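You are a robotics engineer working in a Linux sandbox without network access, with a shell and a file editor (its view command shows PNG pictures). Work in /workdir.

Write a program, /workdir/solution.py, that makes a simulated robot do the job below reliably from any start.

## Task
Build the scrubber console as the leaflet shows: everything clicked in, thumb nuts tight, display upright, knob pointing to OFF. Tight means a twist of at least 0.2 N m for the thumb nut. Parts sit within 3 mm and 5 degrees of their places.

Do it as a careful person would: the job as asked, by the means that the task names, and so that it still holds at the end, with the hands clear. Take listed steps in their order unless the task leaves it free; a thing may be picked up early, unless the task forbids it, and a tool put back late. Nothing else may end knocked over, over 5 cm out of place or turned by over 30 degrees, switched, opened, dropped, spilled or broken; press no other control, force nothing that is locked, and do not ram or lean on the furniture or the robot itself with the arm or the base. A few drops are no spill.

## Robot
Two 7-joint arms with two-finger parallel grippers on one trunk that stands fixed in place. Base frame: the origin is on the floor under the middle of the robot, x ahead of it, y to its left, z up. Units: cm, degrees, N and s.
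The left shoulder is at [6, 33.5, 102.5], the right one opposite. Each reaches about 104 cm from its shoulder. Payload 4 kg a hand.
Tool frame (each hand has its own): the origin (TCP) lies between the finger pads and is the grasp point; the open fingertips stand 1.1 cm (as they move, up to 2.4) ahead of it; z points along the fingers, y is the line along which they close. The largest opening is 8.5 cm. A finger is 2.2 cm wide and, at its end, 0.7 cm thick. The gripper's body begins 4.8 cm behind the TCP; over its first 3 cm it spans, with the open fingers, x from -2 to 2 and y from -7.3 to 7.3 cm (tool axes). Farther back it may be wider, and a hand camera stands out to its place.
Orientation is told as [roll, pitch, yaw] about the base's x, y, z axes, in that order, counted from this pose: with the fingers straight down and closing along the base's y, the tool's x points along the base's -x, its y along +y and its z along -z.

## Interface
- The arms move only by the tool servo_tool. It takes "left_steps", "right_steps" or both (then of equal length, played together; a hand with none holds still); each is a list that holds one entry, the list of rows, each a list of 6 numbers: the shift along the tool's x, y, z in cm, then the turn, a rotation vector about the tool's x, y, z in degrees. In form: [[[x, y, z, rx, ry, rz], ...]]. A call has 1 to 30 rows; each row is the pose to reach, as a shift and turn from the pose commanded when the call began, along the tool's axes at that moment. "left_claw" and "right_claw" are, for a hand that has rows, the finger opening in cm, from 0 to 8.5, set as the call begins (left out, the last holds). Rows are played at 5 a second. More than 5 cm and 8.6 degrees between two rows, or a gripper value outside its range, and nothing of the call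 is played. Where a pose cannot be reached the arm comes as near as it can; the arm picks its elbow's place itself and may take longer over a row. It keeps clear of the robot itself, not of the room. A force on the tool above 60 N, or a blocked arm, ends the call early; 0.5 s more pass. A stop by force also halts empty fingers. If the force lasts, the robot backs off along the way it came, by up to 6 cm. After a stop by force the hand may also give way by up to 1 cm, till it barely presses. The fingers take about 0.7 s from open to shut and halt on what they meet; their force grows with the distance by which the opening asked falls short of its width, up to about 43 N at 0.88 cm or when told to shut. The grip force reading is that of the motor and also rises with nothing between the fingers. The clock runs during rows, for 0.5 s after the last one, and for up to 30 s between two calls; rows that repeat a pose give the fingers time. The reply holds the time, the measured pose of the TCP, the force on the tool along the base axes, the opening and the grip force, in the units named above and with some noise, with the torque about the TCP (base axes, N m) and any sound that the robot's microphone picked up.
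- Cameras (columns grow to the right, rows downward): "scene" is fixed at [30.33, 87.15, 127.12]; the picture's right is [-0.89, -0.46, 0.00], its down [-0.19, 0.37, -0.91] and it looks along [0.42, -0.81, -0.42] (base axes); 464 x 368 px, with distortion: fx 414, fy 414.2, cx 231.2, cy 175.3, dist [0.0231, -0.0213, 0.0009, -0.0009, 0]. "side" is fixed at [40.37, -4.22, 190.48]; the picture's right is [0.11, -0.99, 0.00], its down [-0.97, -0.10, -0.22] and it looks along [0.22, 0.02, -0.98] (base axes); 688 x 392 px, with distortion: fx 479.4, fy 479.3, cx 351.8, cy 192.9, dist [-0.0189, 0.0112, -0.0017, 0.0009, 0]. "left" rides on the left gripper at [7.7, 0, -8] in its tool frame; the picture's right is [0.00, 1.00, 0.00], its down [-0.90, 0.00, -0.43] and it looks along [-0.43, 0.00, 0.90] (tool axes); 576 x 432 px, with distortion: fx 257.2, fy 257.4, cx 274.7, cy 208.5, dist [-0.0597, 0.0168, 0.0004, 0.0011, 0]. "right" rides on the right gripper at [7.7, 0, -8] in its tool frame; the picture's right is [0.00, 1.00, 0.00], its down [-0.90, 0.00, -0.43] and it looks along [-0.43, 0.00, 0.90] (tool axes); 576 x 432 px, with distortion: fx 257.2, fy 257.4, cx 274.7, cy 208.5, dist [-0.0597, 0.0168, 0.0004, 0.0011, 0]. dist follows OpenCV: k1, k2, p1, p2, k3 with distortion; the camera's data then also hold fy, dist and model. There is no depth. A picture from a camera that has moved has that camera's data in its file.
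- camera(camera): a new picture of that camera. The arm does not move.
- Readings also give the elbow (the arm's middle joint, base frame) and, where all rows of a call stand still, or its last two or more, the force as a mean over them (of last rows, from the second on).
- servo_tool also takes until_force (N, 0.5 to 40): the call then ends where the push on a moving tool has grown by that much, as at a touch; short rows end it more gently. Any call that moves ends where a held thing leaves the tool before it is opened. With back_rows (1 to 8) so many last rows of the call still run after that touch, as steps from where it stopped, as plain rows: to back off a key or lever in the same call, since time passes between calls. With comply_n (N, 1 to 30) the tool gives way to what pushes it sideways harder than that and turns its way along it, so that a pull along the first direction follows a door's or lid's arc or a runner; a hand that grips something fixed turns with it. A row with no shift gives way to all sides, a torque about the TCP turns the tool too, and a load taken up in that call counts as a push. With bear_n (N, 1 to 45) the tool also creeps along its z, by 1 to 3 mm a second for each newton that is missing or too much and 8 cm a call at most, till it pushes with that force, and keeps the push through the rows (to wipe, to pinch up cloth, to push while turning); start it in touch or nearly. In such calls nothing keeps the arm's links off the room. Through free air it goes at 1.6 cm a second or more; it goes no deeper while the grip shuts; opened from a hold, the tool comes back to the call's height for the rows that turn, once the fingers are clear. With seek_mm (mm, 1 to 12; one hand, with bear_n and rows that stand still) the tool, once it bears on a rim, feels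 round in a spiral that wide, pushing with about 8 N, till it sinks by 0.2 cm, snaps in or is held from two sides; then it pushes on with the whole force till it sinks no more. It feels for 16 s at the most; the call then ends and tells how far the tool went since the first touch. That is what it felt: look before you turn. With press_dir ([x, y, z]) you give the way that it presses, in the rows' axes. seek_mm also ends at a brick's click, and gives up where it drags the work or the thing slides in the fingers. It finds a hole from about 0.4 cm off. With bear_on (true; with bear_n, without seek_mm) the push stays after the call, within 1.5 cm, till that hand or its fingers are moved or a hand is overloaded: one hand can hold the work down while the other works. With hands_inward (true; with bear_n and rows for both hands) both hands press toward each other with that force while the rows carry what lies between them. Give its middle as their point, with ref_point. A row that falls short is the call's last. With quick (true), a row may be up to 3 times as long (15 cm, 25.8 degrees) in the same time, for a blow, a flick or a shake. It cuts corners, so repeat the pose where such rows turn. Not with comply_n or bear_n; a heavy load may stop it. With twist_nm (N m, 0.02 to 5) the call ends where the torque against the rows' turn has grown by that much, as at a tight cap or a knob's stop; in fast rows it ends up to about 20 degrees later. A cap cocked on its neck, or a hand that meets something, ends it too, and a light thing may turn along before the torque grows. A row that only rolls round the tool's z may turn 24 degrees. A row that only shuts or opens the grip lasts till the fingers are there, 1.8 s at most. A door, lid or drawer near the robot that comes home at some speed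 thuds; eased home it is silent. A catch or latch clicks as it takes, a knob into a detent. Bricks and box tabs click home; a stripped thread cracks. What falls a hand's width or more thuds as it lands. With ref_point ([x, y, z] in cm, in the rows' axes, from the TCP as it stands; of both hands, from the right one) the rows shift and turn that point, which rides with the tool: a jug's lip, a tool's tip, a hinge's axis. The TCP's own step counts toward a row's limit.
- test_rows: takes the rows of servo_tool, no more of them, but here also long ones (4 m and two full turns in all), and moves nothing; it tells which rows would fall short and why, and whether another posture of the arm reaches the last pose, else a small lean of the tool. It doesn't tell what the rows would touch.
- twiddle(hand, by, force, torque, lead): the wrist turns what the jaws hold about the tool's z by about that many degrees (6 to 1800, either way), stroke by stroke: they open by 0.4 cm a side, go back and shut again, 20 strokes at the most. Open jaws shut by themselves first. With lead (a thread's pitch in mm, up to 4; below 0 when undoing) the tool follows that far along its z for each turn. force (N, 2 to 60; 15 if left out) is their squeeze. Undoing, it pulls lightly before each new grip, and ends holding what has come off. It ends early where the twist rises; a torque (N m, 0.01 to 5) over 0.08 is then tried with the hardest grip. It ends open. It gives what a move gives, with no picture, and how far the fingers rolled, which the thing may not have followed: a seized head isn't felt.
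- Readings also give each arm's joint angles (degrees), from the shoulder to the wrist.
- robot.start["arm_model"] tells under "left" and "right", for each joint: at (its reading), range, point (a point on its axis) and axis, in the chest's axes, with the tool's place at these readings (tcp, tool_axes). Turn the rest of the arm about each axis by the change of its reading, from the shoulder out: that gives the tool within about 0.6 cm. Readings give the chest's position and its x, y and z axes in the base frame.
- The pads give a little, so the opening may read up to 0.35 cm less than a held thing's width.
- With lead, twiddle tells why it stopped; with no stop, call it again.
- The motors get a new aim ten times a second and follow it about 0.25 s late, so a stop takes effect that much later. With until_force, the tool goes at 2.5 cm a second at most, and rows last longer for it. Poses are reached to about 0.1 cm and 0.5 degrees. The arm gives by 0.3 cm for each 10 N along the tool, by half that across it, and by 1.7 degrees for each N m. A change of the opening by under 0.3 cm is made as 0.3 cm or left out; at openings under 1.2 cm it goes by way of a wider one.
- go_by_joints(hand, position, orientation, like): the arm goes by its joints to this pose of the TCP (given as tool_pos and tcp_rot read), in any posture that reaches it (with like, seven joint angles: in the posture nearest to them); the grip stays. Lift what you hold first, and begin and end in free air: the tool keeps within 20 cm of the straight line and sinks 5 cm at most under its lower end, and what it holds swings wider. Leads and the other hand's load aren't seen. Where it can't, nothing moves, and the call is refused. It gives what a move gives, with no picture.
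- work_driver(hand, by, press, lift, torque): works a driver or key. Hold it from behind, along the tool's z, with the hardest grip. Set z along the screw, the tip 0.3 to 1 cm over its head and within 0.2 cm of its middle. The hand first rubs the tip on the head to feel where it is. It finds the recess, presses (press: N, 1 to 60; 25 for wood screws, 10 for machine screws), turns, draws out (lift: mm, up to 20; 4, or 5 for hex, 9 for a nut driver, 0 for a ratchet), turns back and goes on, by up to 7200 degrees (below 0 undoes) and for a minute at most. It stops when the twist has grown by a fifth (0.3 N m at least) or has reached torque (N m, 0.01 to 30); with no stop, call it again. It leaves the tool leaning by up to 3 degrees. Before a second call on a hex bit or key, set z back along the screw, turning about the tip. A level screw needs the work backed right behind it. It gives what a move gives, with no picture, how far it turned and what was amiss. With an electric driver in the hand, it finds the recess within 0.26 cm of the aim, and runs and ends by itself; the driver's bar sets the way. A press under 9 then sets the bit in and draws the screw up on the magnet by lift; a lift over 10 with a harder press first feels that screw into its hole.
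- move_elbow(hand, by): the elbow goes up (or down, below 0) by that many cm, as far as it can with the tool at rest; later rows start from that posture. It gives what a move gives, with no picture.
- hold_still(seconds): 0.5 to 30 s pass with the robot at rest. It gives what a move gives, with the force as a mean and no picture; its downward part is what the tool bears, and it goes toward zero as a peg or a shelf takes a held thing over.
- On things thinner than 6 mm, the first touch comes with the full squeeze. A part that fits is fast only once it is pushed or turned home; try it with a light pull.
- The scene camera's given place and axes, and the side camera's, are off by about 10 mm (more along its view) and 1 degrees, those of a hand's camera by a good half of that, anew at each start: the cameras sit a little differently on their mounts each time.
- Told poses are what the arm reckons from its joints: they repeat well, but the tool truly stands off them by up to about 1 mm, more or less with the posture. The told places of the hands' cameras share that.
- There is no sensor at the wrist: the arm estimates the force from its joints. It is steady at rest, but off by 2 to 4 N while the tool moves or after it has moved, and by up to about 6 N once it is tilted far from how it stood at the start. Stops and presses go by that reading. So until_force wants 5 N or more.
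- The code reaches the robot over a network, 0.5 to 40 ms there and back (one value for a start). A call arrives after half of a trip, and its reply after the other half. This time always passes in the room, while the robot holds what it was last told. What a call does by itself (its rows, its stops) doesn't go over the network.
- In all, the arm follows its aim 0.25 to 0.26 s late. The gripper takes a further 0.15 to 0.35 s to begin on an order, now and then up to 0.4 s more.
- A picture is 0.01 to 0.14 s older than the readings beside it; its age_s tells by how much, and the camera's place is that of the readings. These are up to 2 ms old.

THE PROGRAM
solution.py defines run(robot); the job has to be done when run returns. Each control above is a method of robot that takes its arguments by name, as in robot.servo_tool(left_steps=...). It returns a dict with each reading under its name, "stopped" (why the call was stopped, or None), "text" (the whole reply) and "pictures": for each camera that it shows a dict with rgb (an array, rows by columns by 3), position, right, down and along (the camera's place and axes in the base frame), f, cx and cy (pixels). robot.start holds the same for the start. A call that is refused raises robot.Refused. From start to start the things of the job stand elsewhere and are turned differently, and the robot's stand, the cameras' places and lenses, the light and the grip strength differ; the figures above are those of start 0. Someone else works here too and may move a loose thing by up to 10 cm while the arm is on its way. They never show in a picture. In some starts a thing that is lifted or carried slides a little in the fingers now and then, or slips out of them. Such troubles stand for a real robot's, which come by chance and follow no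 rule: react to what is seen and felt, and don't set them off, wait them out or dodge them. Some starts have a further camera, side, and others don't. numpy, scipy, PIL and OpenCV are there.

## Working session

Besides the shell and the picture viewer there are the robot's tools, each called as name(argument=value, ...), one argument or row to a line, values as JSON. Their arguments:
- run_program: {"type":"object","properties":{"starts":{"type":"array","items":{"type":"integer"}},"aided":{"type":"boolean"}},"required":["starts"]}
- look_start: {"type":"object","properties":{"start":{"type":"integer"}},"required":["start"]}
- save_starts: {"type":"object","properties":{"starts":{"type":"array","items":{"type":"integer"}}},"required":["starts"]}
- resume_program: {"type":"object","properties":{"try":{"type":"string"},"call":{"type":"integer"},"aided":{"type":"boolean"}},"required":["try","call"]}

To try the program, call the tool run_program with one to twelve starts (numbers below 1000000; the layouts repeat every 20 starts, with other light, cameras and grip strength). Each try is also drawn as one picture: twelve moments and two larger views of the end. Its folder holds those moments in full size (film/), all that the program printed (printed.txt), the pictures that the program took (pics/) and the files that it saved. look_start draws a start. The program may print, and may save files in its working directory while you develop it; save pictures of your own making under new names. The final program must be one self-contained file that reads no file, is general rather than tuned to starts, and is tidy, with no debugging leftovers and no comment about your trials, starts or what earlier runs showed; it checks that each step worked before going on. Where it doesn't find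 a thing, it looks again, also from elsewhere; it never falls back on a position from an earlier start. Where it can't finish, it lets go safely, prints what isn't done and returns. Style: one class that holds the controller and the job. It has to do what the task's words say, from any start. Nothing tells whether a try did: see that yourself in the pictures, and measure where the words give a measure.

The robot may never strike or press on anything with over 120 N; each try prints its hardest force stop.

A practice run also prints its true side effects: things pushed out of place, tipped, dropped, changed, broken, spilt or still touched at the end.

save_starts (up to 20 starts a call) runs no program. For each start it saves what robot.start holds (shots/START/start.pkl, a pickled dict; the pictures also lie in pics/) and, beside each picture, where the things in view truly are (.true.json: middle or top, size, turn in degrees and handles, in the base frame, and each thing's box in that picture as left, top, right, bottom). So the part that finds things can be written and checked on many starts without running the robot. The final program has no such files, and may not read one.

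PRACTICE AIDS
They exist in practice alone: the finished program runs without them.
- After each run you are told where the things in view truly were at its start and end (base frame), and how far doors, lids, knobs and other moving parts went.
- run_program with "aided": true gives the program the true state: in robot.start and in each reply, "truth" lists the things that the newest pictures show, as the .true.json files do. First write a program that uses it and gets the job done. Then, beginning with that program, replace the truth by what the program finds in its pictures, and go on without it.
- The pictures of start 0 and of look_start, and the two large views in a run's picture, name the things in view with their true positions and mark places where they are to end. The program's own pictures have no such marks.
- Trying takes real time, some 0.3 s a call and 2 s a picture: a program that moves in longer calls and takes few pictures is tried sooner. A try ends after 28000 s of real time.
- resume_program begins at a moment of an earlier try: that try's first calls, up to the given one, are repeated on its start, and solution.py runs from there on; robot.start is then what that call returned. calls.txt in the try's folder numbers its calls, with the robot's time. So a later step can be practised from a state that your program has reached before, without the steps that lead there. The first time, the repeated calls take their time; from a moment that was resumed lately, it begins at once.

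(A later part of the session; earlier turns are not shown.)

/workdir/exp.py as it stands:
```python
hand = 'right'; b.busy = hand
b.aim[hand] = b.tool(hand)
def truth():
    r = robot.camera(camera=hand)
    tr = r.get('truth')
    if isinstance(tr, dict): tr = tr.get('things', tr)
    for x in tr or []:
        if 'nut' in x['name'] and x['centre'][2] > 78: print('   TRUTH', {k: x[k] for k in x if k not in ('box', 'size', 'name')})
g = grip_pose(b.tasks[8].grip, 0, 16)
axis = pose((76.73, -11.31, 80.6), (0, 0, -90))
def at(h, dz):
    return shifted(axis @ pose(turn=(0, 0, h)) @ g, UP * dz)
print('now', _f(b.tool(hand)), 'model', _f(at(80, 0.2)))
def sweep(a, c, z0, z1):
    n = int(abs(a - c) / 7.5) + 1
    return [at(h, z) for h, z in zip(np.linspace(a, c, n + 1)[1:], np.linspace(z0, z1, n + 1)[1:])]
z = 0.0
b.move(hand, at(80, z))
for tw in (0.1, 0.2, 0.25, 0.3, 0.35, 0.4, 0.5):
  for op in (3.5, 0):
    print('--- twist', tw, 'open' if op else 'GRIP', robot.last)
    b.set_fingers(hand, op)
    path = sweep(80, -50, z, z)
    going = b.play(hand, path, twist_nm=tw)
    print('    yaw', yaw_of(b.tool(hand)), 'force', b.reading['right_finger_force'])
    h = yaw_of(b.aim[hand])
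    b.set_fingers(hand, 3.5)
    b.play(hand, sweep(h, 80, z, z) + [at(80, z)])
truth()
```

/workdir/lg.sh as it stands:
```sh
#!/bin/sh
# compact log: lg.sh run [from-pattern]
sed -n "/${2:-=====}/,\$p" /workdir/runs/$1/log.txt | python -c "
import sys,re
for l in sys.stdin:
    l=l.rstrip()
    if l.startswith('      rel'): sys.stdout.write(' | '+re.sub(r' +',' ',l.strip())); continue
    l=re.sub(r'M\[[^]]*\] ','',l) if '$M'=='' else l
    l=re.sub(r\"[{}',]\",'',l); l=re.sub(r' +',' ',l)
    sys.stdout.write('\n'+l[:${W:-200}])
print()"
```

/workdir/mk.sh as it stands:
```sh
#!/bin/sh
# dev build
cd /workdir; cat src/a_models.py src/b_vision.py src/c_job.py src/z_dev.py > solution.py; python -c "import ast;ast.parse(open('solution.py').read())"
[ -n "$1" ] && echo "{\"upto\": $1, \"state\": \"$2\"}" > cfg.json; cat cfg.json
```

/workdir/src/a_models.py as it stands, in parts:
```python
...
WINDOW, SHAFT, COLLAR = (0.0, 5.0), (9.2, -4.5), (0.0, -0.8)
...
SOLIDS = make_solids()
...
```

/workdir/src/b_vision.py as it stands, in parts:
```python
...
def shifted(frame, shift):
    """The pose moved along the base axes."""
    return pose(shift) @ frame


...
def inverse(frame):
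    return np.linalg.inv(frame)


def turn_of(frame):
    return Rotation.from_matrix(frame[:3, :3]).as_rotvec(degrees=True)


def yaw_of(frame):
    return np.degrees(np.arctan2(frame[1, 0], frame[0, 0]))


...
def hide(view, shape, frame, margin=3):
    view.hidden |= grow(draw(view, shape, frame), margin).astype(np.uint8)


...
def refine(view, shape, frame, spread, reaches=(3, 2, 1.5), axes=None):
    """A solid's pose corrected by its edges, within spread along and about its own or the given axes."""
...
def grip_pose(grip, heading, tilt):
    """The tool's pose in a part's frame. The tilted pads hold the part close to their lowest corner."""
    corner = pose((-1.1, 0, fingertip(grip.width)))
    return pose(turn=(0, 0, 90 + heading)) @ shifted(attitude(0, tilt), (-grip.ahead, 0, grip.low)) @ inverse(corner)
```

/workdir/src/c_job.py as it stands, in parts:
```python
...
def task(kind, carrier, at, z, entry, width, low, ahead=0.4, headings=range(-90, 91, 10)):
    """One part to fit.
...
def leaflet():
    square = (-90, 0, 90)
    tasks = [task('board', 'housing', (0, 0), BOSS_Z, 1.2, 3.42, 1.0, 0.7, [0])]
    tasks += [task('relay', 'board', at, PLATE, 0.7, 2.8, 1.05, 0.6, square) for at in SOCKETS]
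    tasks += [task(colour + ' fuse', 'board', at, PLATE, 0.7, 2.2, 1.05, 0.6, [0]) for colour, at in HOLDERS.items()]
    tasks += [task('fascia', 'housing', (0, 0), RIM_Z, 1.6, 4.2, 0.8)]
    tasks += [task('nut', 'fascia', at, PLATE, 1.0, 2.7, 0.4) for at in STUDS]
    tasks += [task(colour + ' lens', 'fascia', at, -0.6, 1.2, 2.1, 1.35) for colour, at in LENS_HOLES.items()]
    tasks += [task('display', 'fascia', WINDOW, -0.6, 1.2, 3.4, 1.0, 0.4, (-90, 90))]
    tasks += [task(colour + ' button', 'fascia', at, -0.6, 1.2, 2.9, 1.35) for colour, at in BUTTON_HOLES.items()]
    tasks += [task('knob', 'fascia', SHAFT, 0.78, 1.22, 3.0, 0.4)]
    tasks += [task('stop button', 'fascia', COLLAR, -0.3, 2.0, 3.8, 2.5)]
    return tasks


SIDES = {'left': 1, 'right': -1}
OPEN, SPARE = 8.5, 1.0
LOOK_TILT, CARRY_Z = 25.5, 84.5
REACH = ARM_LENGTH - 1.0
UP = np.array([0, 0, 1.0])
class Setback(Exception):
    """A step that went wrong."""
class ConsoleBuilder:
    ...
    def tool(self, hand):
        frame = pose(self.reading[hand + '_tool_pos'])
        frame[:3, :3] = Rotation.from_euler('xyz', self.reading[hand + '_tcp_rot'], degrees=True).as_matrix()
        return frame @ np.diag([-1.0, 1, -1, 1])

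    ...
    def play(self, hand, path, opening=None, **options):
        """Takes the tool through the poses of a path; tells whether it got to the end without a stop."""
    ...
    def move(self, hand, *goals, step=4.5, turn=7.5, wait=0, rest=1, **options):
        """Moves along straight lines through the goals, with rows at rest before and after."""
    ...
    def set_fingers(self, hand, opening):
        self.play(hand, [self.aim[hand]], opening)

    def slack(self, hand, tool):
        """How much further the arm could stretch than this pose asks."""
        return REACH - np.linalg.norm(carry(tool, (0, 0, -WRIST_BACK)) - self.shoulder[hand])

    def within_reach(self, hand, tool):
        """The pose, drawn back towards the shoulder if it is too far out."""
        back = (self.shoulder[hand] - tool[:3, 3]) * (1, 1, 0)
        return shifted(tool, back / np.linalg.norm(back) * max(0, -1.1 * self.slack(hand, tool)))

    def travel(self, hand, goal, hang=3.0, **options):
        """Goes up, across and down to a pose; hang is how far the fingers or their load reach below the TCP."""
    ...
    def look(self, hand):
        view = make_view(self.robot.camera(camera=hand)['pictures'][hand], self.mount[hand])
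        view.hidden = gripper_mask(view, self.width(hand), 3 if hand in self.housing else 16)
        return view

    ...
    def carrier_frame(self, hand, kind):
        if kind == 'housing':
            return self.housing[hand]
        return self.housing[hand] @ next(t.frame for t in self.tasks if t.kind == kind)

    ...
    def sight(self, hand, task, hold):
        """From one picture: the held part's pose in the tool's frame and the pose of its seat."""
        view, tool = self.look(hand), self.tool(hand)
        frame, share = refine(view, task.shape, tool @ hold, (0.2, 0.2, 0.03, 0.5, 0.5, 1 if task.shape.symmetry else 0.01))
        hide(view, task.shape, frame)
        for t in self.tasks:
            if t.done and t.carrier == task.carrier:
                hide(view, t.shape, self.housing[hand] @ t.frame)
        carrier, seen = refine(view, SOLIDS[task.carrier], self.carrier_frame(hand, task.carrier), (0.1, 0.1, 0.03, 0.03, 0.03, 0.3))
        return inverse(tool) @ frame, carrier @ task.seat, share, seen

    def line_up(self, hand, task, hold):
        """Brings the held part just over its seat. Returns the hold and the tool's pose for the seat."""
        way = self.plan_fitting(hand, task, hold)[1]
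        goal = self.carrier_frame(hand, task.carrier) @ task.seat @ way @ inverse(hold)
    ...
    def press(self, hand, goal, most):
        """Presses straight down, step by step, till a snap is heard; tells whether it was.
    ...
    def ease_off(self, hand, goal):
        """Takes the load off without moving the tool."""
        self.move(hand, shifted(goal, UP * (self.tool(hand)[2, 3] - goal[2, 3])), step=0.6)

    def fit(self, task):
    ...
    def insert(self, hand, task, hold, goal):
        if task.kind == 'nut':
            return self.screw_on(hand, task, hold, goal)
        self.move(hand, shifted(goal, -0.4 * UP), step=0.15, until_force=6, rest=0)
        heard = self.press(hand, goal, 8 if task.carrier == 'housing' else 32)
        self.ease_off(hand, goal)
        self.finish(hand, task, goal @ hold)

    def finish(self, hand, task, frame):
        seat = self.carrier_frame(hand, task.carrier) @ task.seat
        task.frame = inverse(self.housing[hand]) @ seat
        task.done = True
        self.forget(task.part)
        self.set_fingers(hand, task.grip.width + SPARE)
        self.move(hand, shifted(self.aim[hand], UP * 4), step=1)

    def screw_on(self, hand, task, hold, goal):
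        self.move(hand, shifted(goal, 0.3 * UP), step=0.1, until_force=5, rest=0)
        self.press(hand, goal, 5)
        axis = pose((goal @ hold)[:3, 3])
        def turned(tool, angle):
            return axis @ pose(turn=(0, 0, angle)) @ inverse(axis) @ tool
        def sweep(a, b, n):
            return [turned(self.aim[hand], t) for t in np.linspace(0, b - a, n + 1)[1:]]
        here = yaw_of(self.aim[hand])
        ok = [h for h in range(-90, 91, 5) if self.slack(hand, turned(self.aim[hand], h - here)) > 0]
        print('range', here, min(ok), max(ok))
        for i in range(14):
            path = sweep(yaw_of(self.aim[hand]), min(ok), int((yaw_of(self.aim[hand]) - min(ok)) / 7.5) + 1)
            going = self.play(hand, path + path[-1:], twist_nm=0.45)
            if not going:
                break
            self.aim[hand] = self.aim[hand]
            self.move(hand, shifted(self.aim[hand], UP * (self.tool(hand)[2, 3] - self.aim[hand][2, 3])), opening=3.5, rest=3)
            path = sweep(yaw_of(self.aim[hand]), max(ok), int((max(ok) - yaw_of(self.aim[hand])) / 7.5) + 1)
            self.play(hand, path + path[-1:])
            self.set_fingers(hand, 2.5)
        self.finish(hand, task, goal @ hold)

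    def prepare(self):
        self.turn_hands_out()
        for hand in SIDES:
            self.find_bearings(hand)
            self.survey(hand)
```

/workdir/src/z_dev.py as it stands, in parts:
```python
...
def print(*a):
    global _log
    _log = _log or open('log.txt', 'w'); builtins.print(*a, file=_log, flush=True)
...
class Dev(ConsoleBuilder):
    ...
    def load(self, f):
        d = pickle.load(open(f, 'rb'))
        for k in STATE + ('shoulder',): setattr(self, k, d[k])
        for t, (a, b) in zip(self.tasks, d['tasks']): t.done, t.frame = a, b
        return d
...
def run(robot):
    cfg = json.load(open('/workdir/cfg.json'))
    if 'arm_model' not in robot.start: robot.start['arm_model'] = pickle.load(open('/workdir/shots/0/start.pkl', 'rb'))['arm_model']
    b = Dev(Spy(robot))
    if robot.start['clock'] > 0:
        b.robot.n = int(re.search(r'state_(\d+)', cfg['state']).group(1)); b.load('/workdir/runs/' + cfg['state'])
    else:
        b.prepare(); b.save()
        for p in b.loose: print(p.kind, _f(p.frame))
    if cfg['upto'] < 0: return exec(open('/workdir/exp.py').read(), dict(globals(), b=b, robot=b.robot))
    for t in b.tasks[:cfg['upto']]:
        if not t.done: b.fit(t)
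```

```bash
cd /workdir
python - <<'E'
import re
s=open('src/c_job.py').read()
a=s.index('    def screw_on(self'); z=s.index('    def prepare(self')
s=s[:a]+'''    def tighten(self, task):
        """Screws a nut down its stud, stroke by stroke, till the fingers slip on it."""
        hand = max(SIDES, key=lambda hand: SIDES[hand] * (self.housing[hand] @ task.frame)[1, 3])
        seat, height, turned, stops = self.housing[hand] @ task.frame, NUT_TRAVEL, 0, 0

        def grasp(heading, lift=0.0):
            return shifted(seat @ grip_pose(task.grip, heading, 20), UP * (height + lift))

        def sweep(start, end):
            return [grasp(heading) for heading in np.linspace(start, end, int(abs(end - start) / 8) + 2)]
        headings = [h for h in range(-90, 91, 5) if self.slack(hand, grasp(h)) > 0.3]
        first, last, middle = max(headings), min(headings), np.mean(headings)
        self.travel(hand, self.within_reach(hand, grasp(middle, 3)), opening=task.grip.width + SPARE)
        seat = self.survey_carrier(hand, task, self.look(hand))[0] @ task.seat
        self.move(hand, grasp(middle), step=0.4)
        heading = middle
        while stops < 2:
            self.play(hand, [self.aim[hand]] * 2 + sweep(heading, first), task.grip.width + SPARE)
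            self.set_fingers(hand, 0)
            going = self.play(hand, sweep(first, last), twist_nm=0.25)
            heading = yaw_of(inverse(seat) @ self.tool(hand)) - 90
            turned += first - heading
            height = max(0, NUT_TRAVEL - NUT_PITCH * turned / 360)
            stops = 0 if going or height > 0.15 else stops + 1
            print('turned', turned, stops)
            if turned > 3200:
                raise Setback('the nut does not come tight')
        for _ in range(2):
            self.play(hand, [self.aim[hand]] * 2 + sweep(heading, first), task.grip.width + SPARE)
            self.set_fingers(hand, 0)
            self.play(hand, sweep(first, last))
            heading = last
        self.set_fingers(hand, task.grip.width + SPARE)
        self.move(hand, grasp(last, 3), step=1)

'''+s[z:]
s=s.replace('''        if task.kind == 'nut':
            return self.screw_on(hand, task, hold, goal)
        self.move(hand, shifted(goal, -0.4 * UP), step=0.15, until_force=6, rest=0)
        heard = self.press(hand, goal, 8 if task.carrier == 'housing' else 32)
        self.ease_off(hand, goal)
        self.finish(hand, task, goal @ hold)
''','''        self.move(hand, shifted(goal, -0.4 * UP), step=0.15, until_force=6, rest=0)
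        heard = self.press(hand, goal, 8 if task.carrier == 'housing' or task.kind == 'nut' else 32)
        self.ease_off(hand, goal)
        self.finish(hand, task, goal @ hold)
        if task.kind == 'nut':
            self.tighten(task)
''')
s=s.replace('''        hide(view, task.shape, frame)
        for t in self.tasks:
            if t.done and t.carrier == task.carrier:
                hide(view, t.shape, self.housing[hand] @ t.frame)
        carrier, seen = refine(view, SOLIDS[task.carrier], self.carrier_frame(hand, task.carrier), (0.1, 0.1, 0.03, 0.03, 0.03, 0.3))
        return inverse(tool) @ frame, carrier @ task.seat, share, seen
''','''        hide(view, task.shape, frame)
        carrier, seen = self.survey_carrier(hand, task, view)
        return inverse(tool) @ frame, carrier @ task.seat, share, seen

    def survey_carrier(self, hand, task, view):
        for t in self.tasks:
            if t.done and t.carrier == task.carrier:
                hide(view, t.shape, self.housing[hand] @ t.frame)
        return refine(view, SOLIDS[task.carrier], self.carrier_frame(hand, task.carrier), (0.1, 0.1, 0.03, 0.03, 0.03, 0.3))
''')
s=s.replace("OPEN, SPARE = 8.5, 1.0\n","OPEN, SPARE = 8.5, 1.0\nNUT_TRAVEL, NUT_PITCH = 0.6, 0.1\n")
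open('src/c_job.py','w').write(s)
E
./mk.sh 11 016_start1/state_169.pkl
```

```text
{"upto": 11, "state": "016_start1/state_169.pkl"}
```

resume_program(
  try="016_start1",
  call=169,
)

```text
start 1: the program ran to its end; ended at 850 s after 211 calls; force stops 0; side effects: none; picture: runs/020_start1/film.png
truly, at the start (base frame, cm): relay board middle [84.8, -27.2, 75.2], turned -82.0 degrees; console fascia middle [78.6, 34.2, 75.0], turned -112.0 degrees; plug-in relay middle [60.0, 12.4, 75.3], turned -81.0 degrees; plug-in relay middle [59.7, 18.3, 75.3], turned -96.0 degrees; cartridge fuse middle [56.7, 27.0, 75.2], turned -74.0 degrees; cartridge fuse middle [61.2, 41.9, 75.2], turned -92.0 degrees; cartridge fuse middle [55.6, 22.6, 75.2], turned -83.0 degrees; thumb nut middle [74.0, -28.7, 74.7], turned -85.0 degrees; thumb nut middle [73.7, -21.1, 74.7], turned -102.0 degrees; push button middle [54.4, -28.2, 75.2], turned -121.0 degrees; push button middle [64.1, -25.6, 75.2], turned -107.0 degrees; push button middle [57.9, -38.0, 75.2], turned -65.0 degrees; signal lens middle [54.9, -13.8, 75.3], turned -65.0 degrees; signal lens middle [62.3, -18.6, 75.3], turned -99.0 degrees; stop button middle [66.2, -37.1, 76.0], turned -94.0 degrees; hour display middle [56.7, 3.2, 75.0], turned -112.0 degrees
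truly, at the end (base frame, cm): relay board middle [75.9, 0.0, 77.1], turned -90.0 degrees; console fascia middle [75.9, 0.0, 81.0], turned -90.0 degrees; cartridge fuse middle [79.0, -5.0, 77.6], turned -90.0 degrees; thumb nut middle [76.8, 11.2, 81.3], turned -89.0 degrees; thumb nut middle [76.7, -11.4, 81.3], turned -128.0 degrees; push button middle [54.4, -28.2, 75.2], turned -121.0 degrees; push button middle [64.1, -25.6, 75.2], turned -107.0 degrees; push button middle [57.9, -38.0, 75.2], turned -65.0 degrees; signal lens middle [81.3, 7.9, 80.7], turned -44.0 degrees; signal lens middle [81.3, -8.1, 80.7], turned -100.0 degrees; stop button middle [66.2, -37.1, 76.0], turned -94.0 degrees; hour display middle [56.7, 3.2, 75.0], turned -112.0 degrees; water knob middle [61.7, -44.8, 74.9], turned -29.0 degrees; console housing middle [75.9, -0.1, 78.1], turned -90.0 degrees; leaflet middle [103.0, -0.7, 87.3], turned -92.0 degrees; flange nut middle [106.5, 41.7, 74.8], turned -84.0 degrees
```

```bash
cd /workdir; grep -e turned -e STATE runs/020_start1/log.txt | cut -c1-16 | tr '\n' ';'; ./lg.sh 020_start1 '===== purple' | cut -c1-200 | head -70
```

```text
turned 135.11381;turned 270.32761;turned 405.64141;turned 540.75523;turned 675.96903;turned 811.28283;turned 946.49663;turned 1081.7104;turned 1216.7242;turned 1351.8380;turned 1487.0518;turned 1535.2685;turned 1670.0824;turned 1804.8962;turned 1940.1100;turned 2074.9238;turned 2209.3377;turned 2227.7545;turned 2231.0711;STATE 257;turned 134.90903;turned 269.81804;turned 404.82711;turned 539.83613;turned 674.74515;turned 809.45414;turned 944.16316;turned 1079.4722;turned 1214.7812;turned 1350.1902;turned 1485.2993;turned 1620.3083;turned 1755.4174;turned 1890.7264;turned 2025.9355;turned 2161.1446;turned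 2192.3539;turned 2207.6648;STATE 340;STATE 359;STATE 380;
===== purple lens
plan purple lens [ 62.33 -18.39 74. ] yaw -90.1 lean 0.0 right head 20 tilt 20 room 2.87 1.2s
 #341 788.1 r 14r claw: 8.5 -> [62.2 -18.53 83.59] F[0.3 -0.9 -0.7] w8.52
 #343 790.3 r 4r claw: 3.1 -> [62.26 -18.59 80.31] F[0.5 -0.8 -0.5] w3.17
 #344 792.2 r 7r until_force: 8 -> [62.28 -18.64 77.95] F[2.6 -0.3 0.3] w3.17
 #345 793.5 r 1r claw: 0.0 -> [62.29 -18.64 77.97] F[2.7 -0.4 0.6] w2.09
 #346 794.9 r 4r -> [62.27 -18.63 79.51] F[2.0 0.6 -1.9] w2.09
 #347 797.6 r 10r -> [81.23 -8.01 86.01] F[2.0 1.5 0.7] w2.09
sight purple lens part [81.34 -7.98 82.04] yaw -89.8 lean 0.2 moved [-0.06 -0.09 0. ] seat [81.32 -7.99 79.44] yaw -89.9 lean 0.0 off [-0.14 -0.05 0.06] shares [0.84 0.9 ]
 #349 799.2 r 5r -> [81.26 -7.99 85.05] F[1.5 0.2 1.4] w2.09 | rel [-0.03 0.05 1.64] [0.18 0.04 0.09]
sight purple lens part [81.36 -7.97 81.08] yaw -89.8 lean 0.2 moved [-0.01 -0.01 -0. ] seat [81.28 -8. 79.42] yaw -89.9 lean 0.0 off [-0.18 -0.05 0.05] shares [0.72 0.9 ]
 #351 800.5 r 3r -> [81.2 -8.01 85.01] F[0.1 -1.0 1.2] w2.09 | rel [-0. 0.02 1.62] [0.18 0.04 0.11]
 #352 804.3 r 14r until_force: 6 -> [81.18 -8.04 83.5] F[1.2 -1.5 2.2] w2.09 [stopped in row 14 : force] | rel [0.03 0.02 0.11] [0.4 0.02 0.07]
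 #353 805.6 r 4r -> [81.2 -8.04 83.49] F[2.2 0.9 6.9] w2.09 | rel [ 0.05 -0.01 0.1 ] [-0.26 -0.21 -0.43]
 #354 807.0 r 4r -> [81.21 -8.04 83.48] F[1.3 0.2 9.3] w2.09 | rel [ 0.03 -0.02 0.09] [-0.54 -0.02 -0.02]
 #355 808.3 r 4r -> [81.19 -8.05 83.47] F[1.2 0.2 15.1] w2.09 | rel [ 0.04 -0.01 0.08] [-0.13 0.03 -0.06]
 #356 809.6 r 4r -> [81.23 -8.05 83.38] F[0.0 -2.1 18.7] w2.09 [heard: snap] | rel [ 0.05 0.02 -0.01] [-0.38 -0.16 -0.49]
 #357 811.2 r 5r -> [81.23 -8.06 83.39] F[1.9 -2.6 1.9] w2.09 | rel [ 0.06 0.01 -0. ] [-0.41 -0.07 -0.46]
 #358 812.1 r 1r claw: 3.1 -> [81.16 -7.93 83.35] F[0.9 1.3 -0.3] w3.12 | rel [-0.07 -0.06 -0.04] [-0.41 -0.07 -0.46]
 #359 813.6 r 5r -> [81.2 -7.99 87.33] F[0.5 0.5 -2.8] w3.12
STATE 359
===== orange lens
plan orange lens [ 54.93 -13.55 74. ] yaw -90.1 lean 0.0 left head -40 tilt 20 room 8.33 0.9s
 #360 818.4 r 16r -> [50.08 -44.92 100.28] F[1.2 -0.1 -1.0] w3.12
 #361 823.3 l 18r claw: 8.5 -> [54.71 -13.5 83.53] F[0.7 -0.1 1.4] w8.52
 #363 825.5 l 4r claw: 3.1 -> [54.8 -13.71 80.29] F[-1.2 0.1 2.7] w3.05
 #364 827.5 l 7r until_force: 8 -> [54.82 -13.68 78.04] F[0.2 -1.0 1.1] w3.05
 #365 828.8 l 1r claw: 0.0 -> [54.82 -13.68 78.04] F[0.5 -1.0 1.2] w2.09
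 #366 830.2 l 4r -> [54.81 -13.65 79.55] F[1.2 -0.6 0.5] w2.09
 #367 833.5 l 14r -> [81.12 8.06 86.08] F[-1.1 -1.1 0.9] w2.09
sight orange lens part [81.28 8.06 82.04] yaw -69.8 lean 0.3 moved [-0.09 0.01 0. ] seat [81.28 7.95 79.38] yaw -90.2 lean 0.0 off [-0.17 -0.08 0.06] shares [0.89 0.91]
 #369 835.2 l 5r -> [81.09 7.9 85.06] F[-1.1 -1.0 1.4] w2.09 | rel [ 0.05 -0.03 1.64] [ 0.35 0.02 20.33]
sight orange lens part [81.27 7.91 81.02] yaw -69.9 lean 0.3 moved [ 0.02 0.02 -0. ] seat [81.28 7.93 79.36] yaw -90.2 lean 0.0 off [-0.17 -0.1 0.04] shares [0.88 0.9 ]
 #371 836.4 l 3r -> [81.09 7.9 85.08] F[-1.1 -0.9 1.7] w2.09 | rel [ 0.02 -0.01 1.68] [ 0.35 0.02 20.35]
 #372 838.7 l 14r until_force: 6 -> [81.14 7.9 84.44] F[-1.2 -0.5 1.0] w2.09 [stopped in row 9 : force] | rel [0.03 0.02 1.04] [ 0.08 -0.04 20.08]
 #373 840.0 l 4r -> [81.1 7.94 83.8] F[3.0 -0.2 1.0] w2.09 | rel [-0.03 -0.05 0.4 ] [-0.31 0.29 20.12]
 #374 841.4 l 4r -> [81.09 7.99 83.57] F[4.0 -0.8 4.1] w2.09 | rel [-0.08 -0.05 0.17] [-0.14 0.19 20.12]
 #375 842.7 l 4r -> [81.09 8.0 83.56] F[5.4 -1.0 9.0] w2.09 | rel [-0.07 -0.05 0.16] [-0.23 0.02 20.65]
 #376 844.1 l 4r -> [81.11 8.0 83.55] F[4.4 -1.5 13.0] w2.09 | rel [-0.07 -0.05 0.15] [-0.59 0.01 20.28]
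 #377 845.4 l 4r -> [81.14 7.97 83.42] F[6.4 -1.8 17.0] w2.09 [heard: snap] | rel [-0.05 -0.01 0.02] [-0.36 0.21 19.88]
 #378 846.9 l 5r -> [81.13 7.98 83.42] F[3.0 0.5 3.4] w2.09 | rel [-0.05 0. 0.02] [-0.06 -0.08 20.35]
 #379 848.5 l 1r claw: 3.1 -> [81.08 7.88 83.42] F[1.4 -2.0 2.8] w3.12 | rel [ 0.05 -0.05 0.02] [-0.06 -0.08 20.35]
 #380 850.2 l 6r -> [81.08 7.92 87.42] F[1.4 -2.3 1.5] w3.12
STATE 380
```

```bash
cd /workdir && python - <<'E'
import pickle, numpy as np, json
for s in range(20):
    d=pickle.load(open(f'shots/{s}/start.pkl','rb'))
    ch=np.array(d['chest position']); ax=np.array(d['chest axes'])
    sh=[(ch+np.array(d['arm_model'][h]['point'][1])@ax).round(1) for h in ('left','right')]
    names={}
    import glob
    for f in glob.glob(f'shots/{s}/pics/*.true.json'):
        for t in json.load(open(f))['things']:
            if t['name'] in('console housing','hour display','water knob','relay board','console fascia'): names[t['name']]=(t['centre'][:2],t['yaw'])
    print(s, ch, sh, names.get('console housing'), names.get('hour display'), names.get('relay board'), names.get('console fascia'))
E
```

```text
0 [-2.0000e-02 -1.0000e-02  1.0247e+02] [array([  6. ,  33.5, 102.5]), array([  5.6, -33.4, 102.5])] None ([57.0, 1.8], -76.0) ([84.4, -31.6], -108.0) ([77.4, 34.1], -108.0)
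1 [  0.    -0.   102.48] [array([  5.9,  33.5, 102.5]), array([  5.7, -33.5, 102.5])] None ([56.7, 3.2], -112.0) ([84.8, -27.2], -82.0) ([78.6, 34.2], -112.0)
2 [  0.    -0.   102.47] [array([  6. ,  33.5, 102.5]), array([  5.7, -33.4, 102.5])] None ([60.3, 1.6], -68.0) ([88.0, -31.3], -65.0) ([72.9, 35.6], -91.0)
3 [  0.     0.   102.48] [array([  6. ,  33.5, 102.5]), array([  5.9, -33.5, 102.5])] None ([60.2, -0.3], -92.0) ([82.8, -29.7], -79.0) ([80.9, 33.8], -103.0)
4 [1.0000e-02 0.0000e+00 1.0247e+02] [array([  6. ,  33.5, 102.5]), array([  5.7, -33.4, 102.5])] None ([57.3, 3.4], -58.0) ([84.0, -29.9], -75.0) ([75.3, 36.1], -92.0)
5 [  0.    -0.   102.47] [array([  6. ,  33.5, 102.5]), array([  5.8, -33.5, 102.5])] None ([57.5, 1.2], -95.0) ([82.1, -33.7], -110.0) ([76.9, 32.4], -104.0)
6 [-1.0000e-02 -1.0000e-02  1.0248e+02] [array([  6. ,  33.5, 102.5]), array([  5.7, -33.5, 102.5])] None ([60.6, -1.9], -82.0) ([82.1, -29.3], -125.0) ([73.1, 33.8], -87.0)
7 [0.0000e+00 1.0000e-02 1.0248e+02] [array([  5.9,  33.5, 102.5]), array([  5.8, -33.5, 102.5])] None ([56.4, 1.6], -94.0) ([82.9, -29.4], -102.0) ([74.9, 33.1], -86.0)
8 [ 1.0000e-02 -0.0000e+00  1.0246e+02] [array([  6. ,  33.5, 102.5]), array([  5.8, -33.5, 102.5])] None ([59.8, 2.8], -104.0) ([81.3, -31.8], -104.0) ([79.1, 34.5], -71.0)
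9 [-1.0000e-02  1.0000e-02  1.0249e+02] [array([  5.9,  33.5, 102.5]), array([  5.8, -33.5, 102.5])] None ([60.1, -1.1], -56.0) ([80.1, -31.9], -114.0) ([74.5, 31.2], -83.0)
10 [ 1.0000e-02 -1.0000e-02  1.0248e+02] [array([  6.2,  33.5, 102.5]), array([  5.6, -33.4, 102.5])] None ([60.1, -0.4], -89.0) ([82.2, -34.4], -73.0) ([74.6, 34.8], -81.0)
11 [-1.0000e-02 -1.0000e-02  1.0246e+02] [array([  6.1,  33.5, 102.5]), array([  5.6, -33.4, 102.5])] None ([55.9, -3.2], -93.0) ([85.8, -29.0], -81.0) ([80.2, 35.8], -111.0)
12 [  0.     0.   102.48] [array([  6. ,  33.5, 102.5]), array([  5.7, -33.4, 102.5])] None ([59.6, 0.2], -53.0) ([89.2, -32.7], -83.0) ([79.4, 35.2], -107.0)
13 [1.0000e-02 0.0000e+00 1.0247e+02] [array([  6.1,  33.5, 102.5]), array([  5.8, -33.5, 102.5])] None ([61.1, -0.9], -95.0) ([82.1, -32.5], -125.0) ([83.9, 31.1], -102.0)
14 [-0.0000e+00 -1.0000e-02  1.0246e+02] [array([  6. ,  33.5, 102.5]), array([  5.8, -33.5, 102.5])] None ([57.2, 2.7], -106.0) ([83.2, -27.2], -71.0) ([87.2, 33.1], -105.0)
15 [-1.0000e-02  0.0000e+00  1.0246e+02] [array([  5.9,  33.5, 102.5]), array([  5.6, -33.3, 102.5])] None ([58.6, -1.3], -90.0) ([91.3, -30.8], -68.0) ([83.1, 33.2], -93.0)
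16 [-1.0000e-02 -0.0000e+00  1.0249e+02] [array([  5.9,  33.5, 102.5]), array([  5.7, -33.4, 102.5])] None ([55.7, -1.0], -69.0) ([80.3, -30.0], -85.0) ([77.5, 34.8], -80.0)
17 [-1.0000e-02  1.0000e-02  1.0248e+02] [array([  5.9,  33.5, 102.5]), array([  5.7, -33.4, 102.5])] None ([56.6, -0.2], -93.0) ([79.2, -27.5], -83.0) ([78.0, 36.2], -72.0)
18 [1.0000e-02 0.0000e+00 1.0249e+02] [array([  6. ,  33.5, 102.5]), array([  5.8, -33.5, 102.5])] None ([56.4, 1.4], -66.0) ([86.9, -32.2], -74.0) ([77.7, 33.6], -92.0)
19 [  0.     0.   102.48] [array([  6.1,  33.5, 102.5]), array([  5.7, -33.5, 102.5])] None ([56.1, 0.0], -71.0) ([81.9, -34.6], -119.0) ([79.4, 36.4], -92.0)
```

View /workdir/runs/020_start1/film.png

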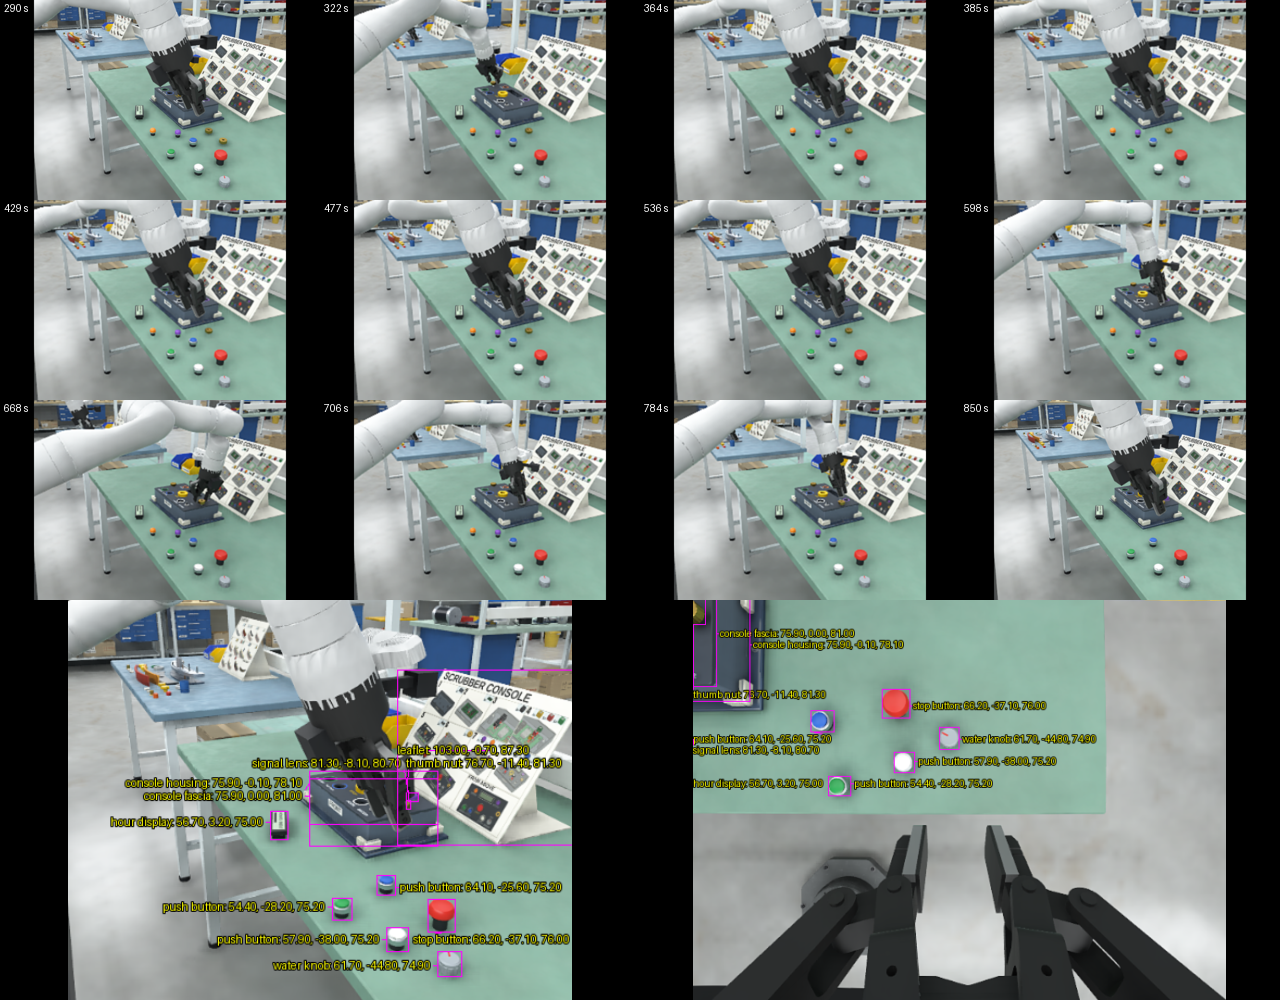

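```bash
cd /workdir
python - <<'E'
s=open('src/c_job.py').read()
s=s.replace('''        heard = self.press(hand, goal, 8 if task.carrier == 'housing' or task.kind == 'nut' else 32)
''','''        heard = self.press(hand, goal, 8 if task.carrier == 'housing' or task.kind in ('nut', 'display') else 32)
''')
s=s.replace('''            self.tighten(task)
''','''            self.tighten(task)
        if task.kind == 'display':
            self.press_home(hand, task)

    def press_home(self, hand, task):
        """Presses on the middle of a part with the shut fingertips."""
        seat = self.housing[hand] @ task.frame
        tips = Record(width=0, low=task.shape.size[2], ahead=0)
        goal = seat @ grip_pose(tips, -20 * SIDES[hand], 24)
        self.travel(hand, shifted(goal, UP * 3), opening=OPEN)
        view = self.look(hand)
        frame, share = refine(view, task.shape, seat, (0.1, 0.1, 0.2, 3, 1, 1))
        print('display lies', inverse(seat) @ frame[:, 3], turn_of(inverse(seat) @ frame), share)
        self.move(hand, shifted(goal, UP * 1), opening=0, wait=3)
        self.move(hand, shifted(goal, -0.4 * UP), step=0.15, until_force=6, rest=0)
        heard = self.press(hand, goal, 32)
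        print('goal', goal[:3, 3])
        self.move(hand, shifted(goal, UP * 3), step=0.6)
''')
s=s.replace("task('display', 'fascia', WINDOW, -0.6, 1.2, 3.4, 1.0, 0.4, (-90, 90))","task('display', 'fascia', WINDOW, -0.6, 1.2, 3.4, 1.15, 0.0, (-90, 90))")
open('src/c_job.py','w').write(s)
s=open('src/z_dev.py').read()
s=s.replace('''    for t in b.tasks[:cfg['upto']]:
        if not t.done: b.fit(t)''','''    for i, t in enumerate(b.tasks[:cfg['upto']]):
        if not t.done and i not in cfg.get('skip', []): b.fit(t)''')
open('src/z_dev.py','w').write(s)
s=open('mk.sh').read()
s=s.replace('\\"state\\": \\"$2\\"}','\\"state\\": \\"$2\\", \\"skip\\": [$3]}')
open('mk.sh','w').write(s)
E
./mk.sh 17 016_start1/state_169.pkl 7,8,9,10
```

```text
{"upto": 17, "state": "016_start1/state_169.pkl", "skip": [7,8,9,10]}
```

resume_program(
  try="016_start1",
  call=169,
)

```text
start 1: the program ran to its end; ended at 484 s after 117 calls; force stops 0; side effects: none; picture: runs/021_start1/film.png
truly, at the start (base frame, cm): relay board middle [84.8, -27.2, 75.2], turned -82.0 degrees; console fascia middle [78.6, 34.2, 75.0], turned -112.0 degrees; plug-in relay middle [60.0, 12.4, 75.3], turned -81.0 degrees; plug-in relay middle [59.7, 18.3, 75.3], turned -96.0 degrees; cartridge fuse middle [56.7, 27.0, 75.2], turned -74.0 degrees; cartridge fuse middle [61.2, 41.9, 75.2], turned -92.0 degrees; cartridge fuse middle [55.6, 22.6, 75.2], turned -83.0 degrees; thumb nut middle [74.0, -28.7, 74.7], turned -85.0 degrees; thumb nut middle [73.7, -21.1, 74.7], turned -102.0 degrees; push button middle [54.4, -28.2, 75.2], turned -121.0 degrees; push button middle [64.1, -25.6, 75.2], turned -107.0 degrees; push button middle [57.9, -38.0, 75.2], turned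 -65.0 degrees; signal lens middle [54.9, -13.8, 75.3], turned -65.0 degrees; signal lens middle [62.3, -18.6, 75.3], turned -99.0 degrees; stop button middle [66.2, -37.1, 76.0], turned -94.0 degrees; hour display middle [56.7, 3.2, 75.0], turned -112.0 degrees
truly, at the end (base frame, cm): relay board middle [75.9, 0.0, 77.1], turned -90.0 degrees; console fascia middle [75.9, 0.0, 81.0], turned -90.0 degrees; cartridge fuse middle [79.0, -5.0, 77.6], turned -90.0 degrees; thumb nut middle [74.0, -28.7, 74.7], turned -85.0 degrees; thumb nut middle [73.7, -21.1, 74.7], turned -102.0 degrees; push button middle [71.4, 9.2, 80.6], turned -90.0 degrees; push button middle [71.4, 4.6, 80.6], turned -88.0 degrees; push button middle [71.4, -4.6, 80.6], turned -44.0 degrees; signal lens middle [54.9, -13.8, 75.3], turned -65.0 degrees; signal lens middle [62.3, -18.6, 75.3], turned -99.0 degrees; stop button middle [75.1, 0.0, 81.8], turned -65.0 degrees; hour display middle [80.9, 0.0, 80.6], turned -90.0 degrees; water knob middle [71.4, -9.2, 81.7], turned -93.0 degrees; console housing middle [76.0, 0.0, 78.1], turned -90.0 degrees; leaflet middle [103.0, -0.7, 87.3], turned -92.0 degrees
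```

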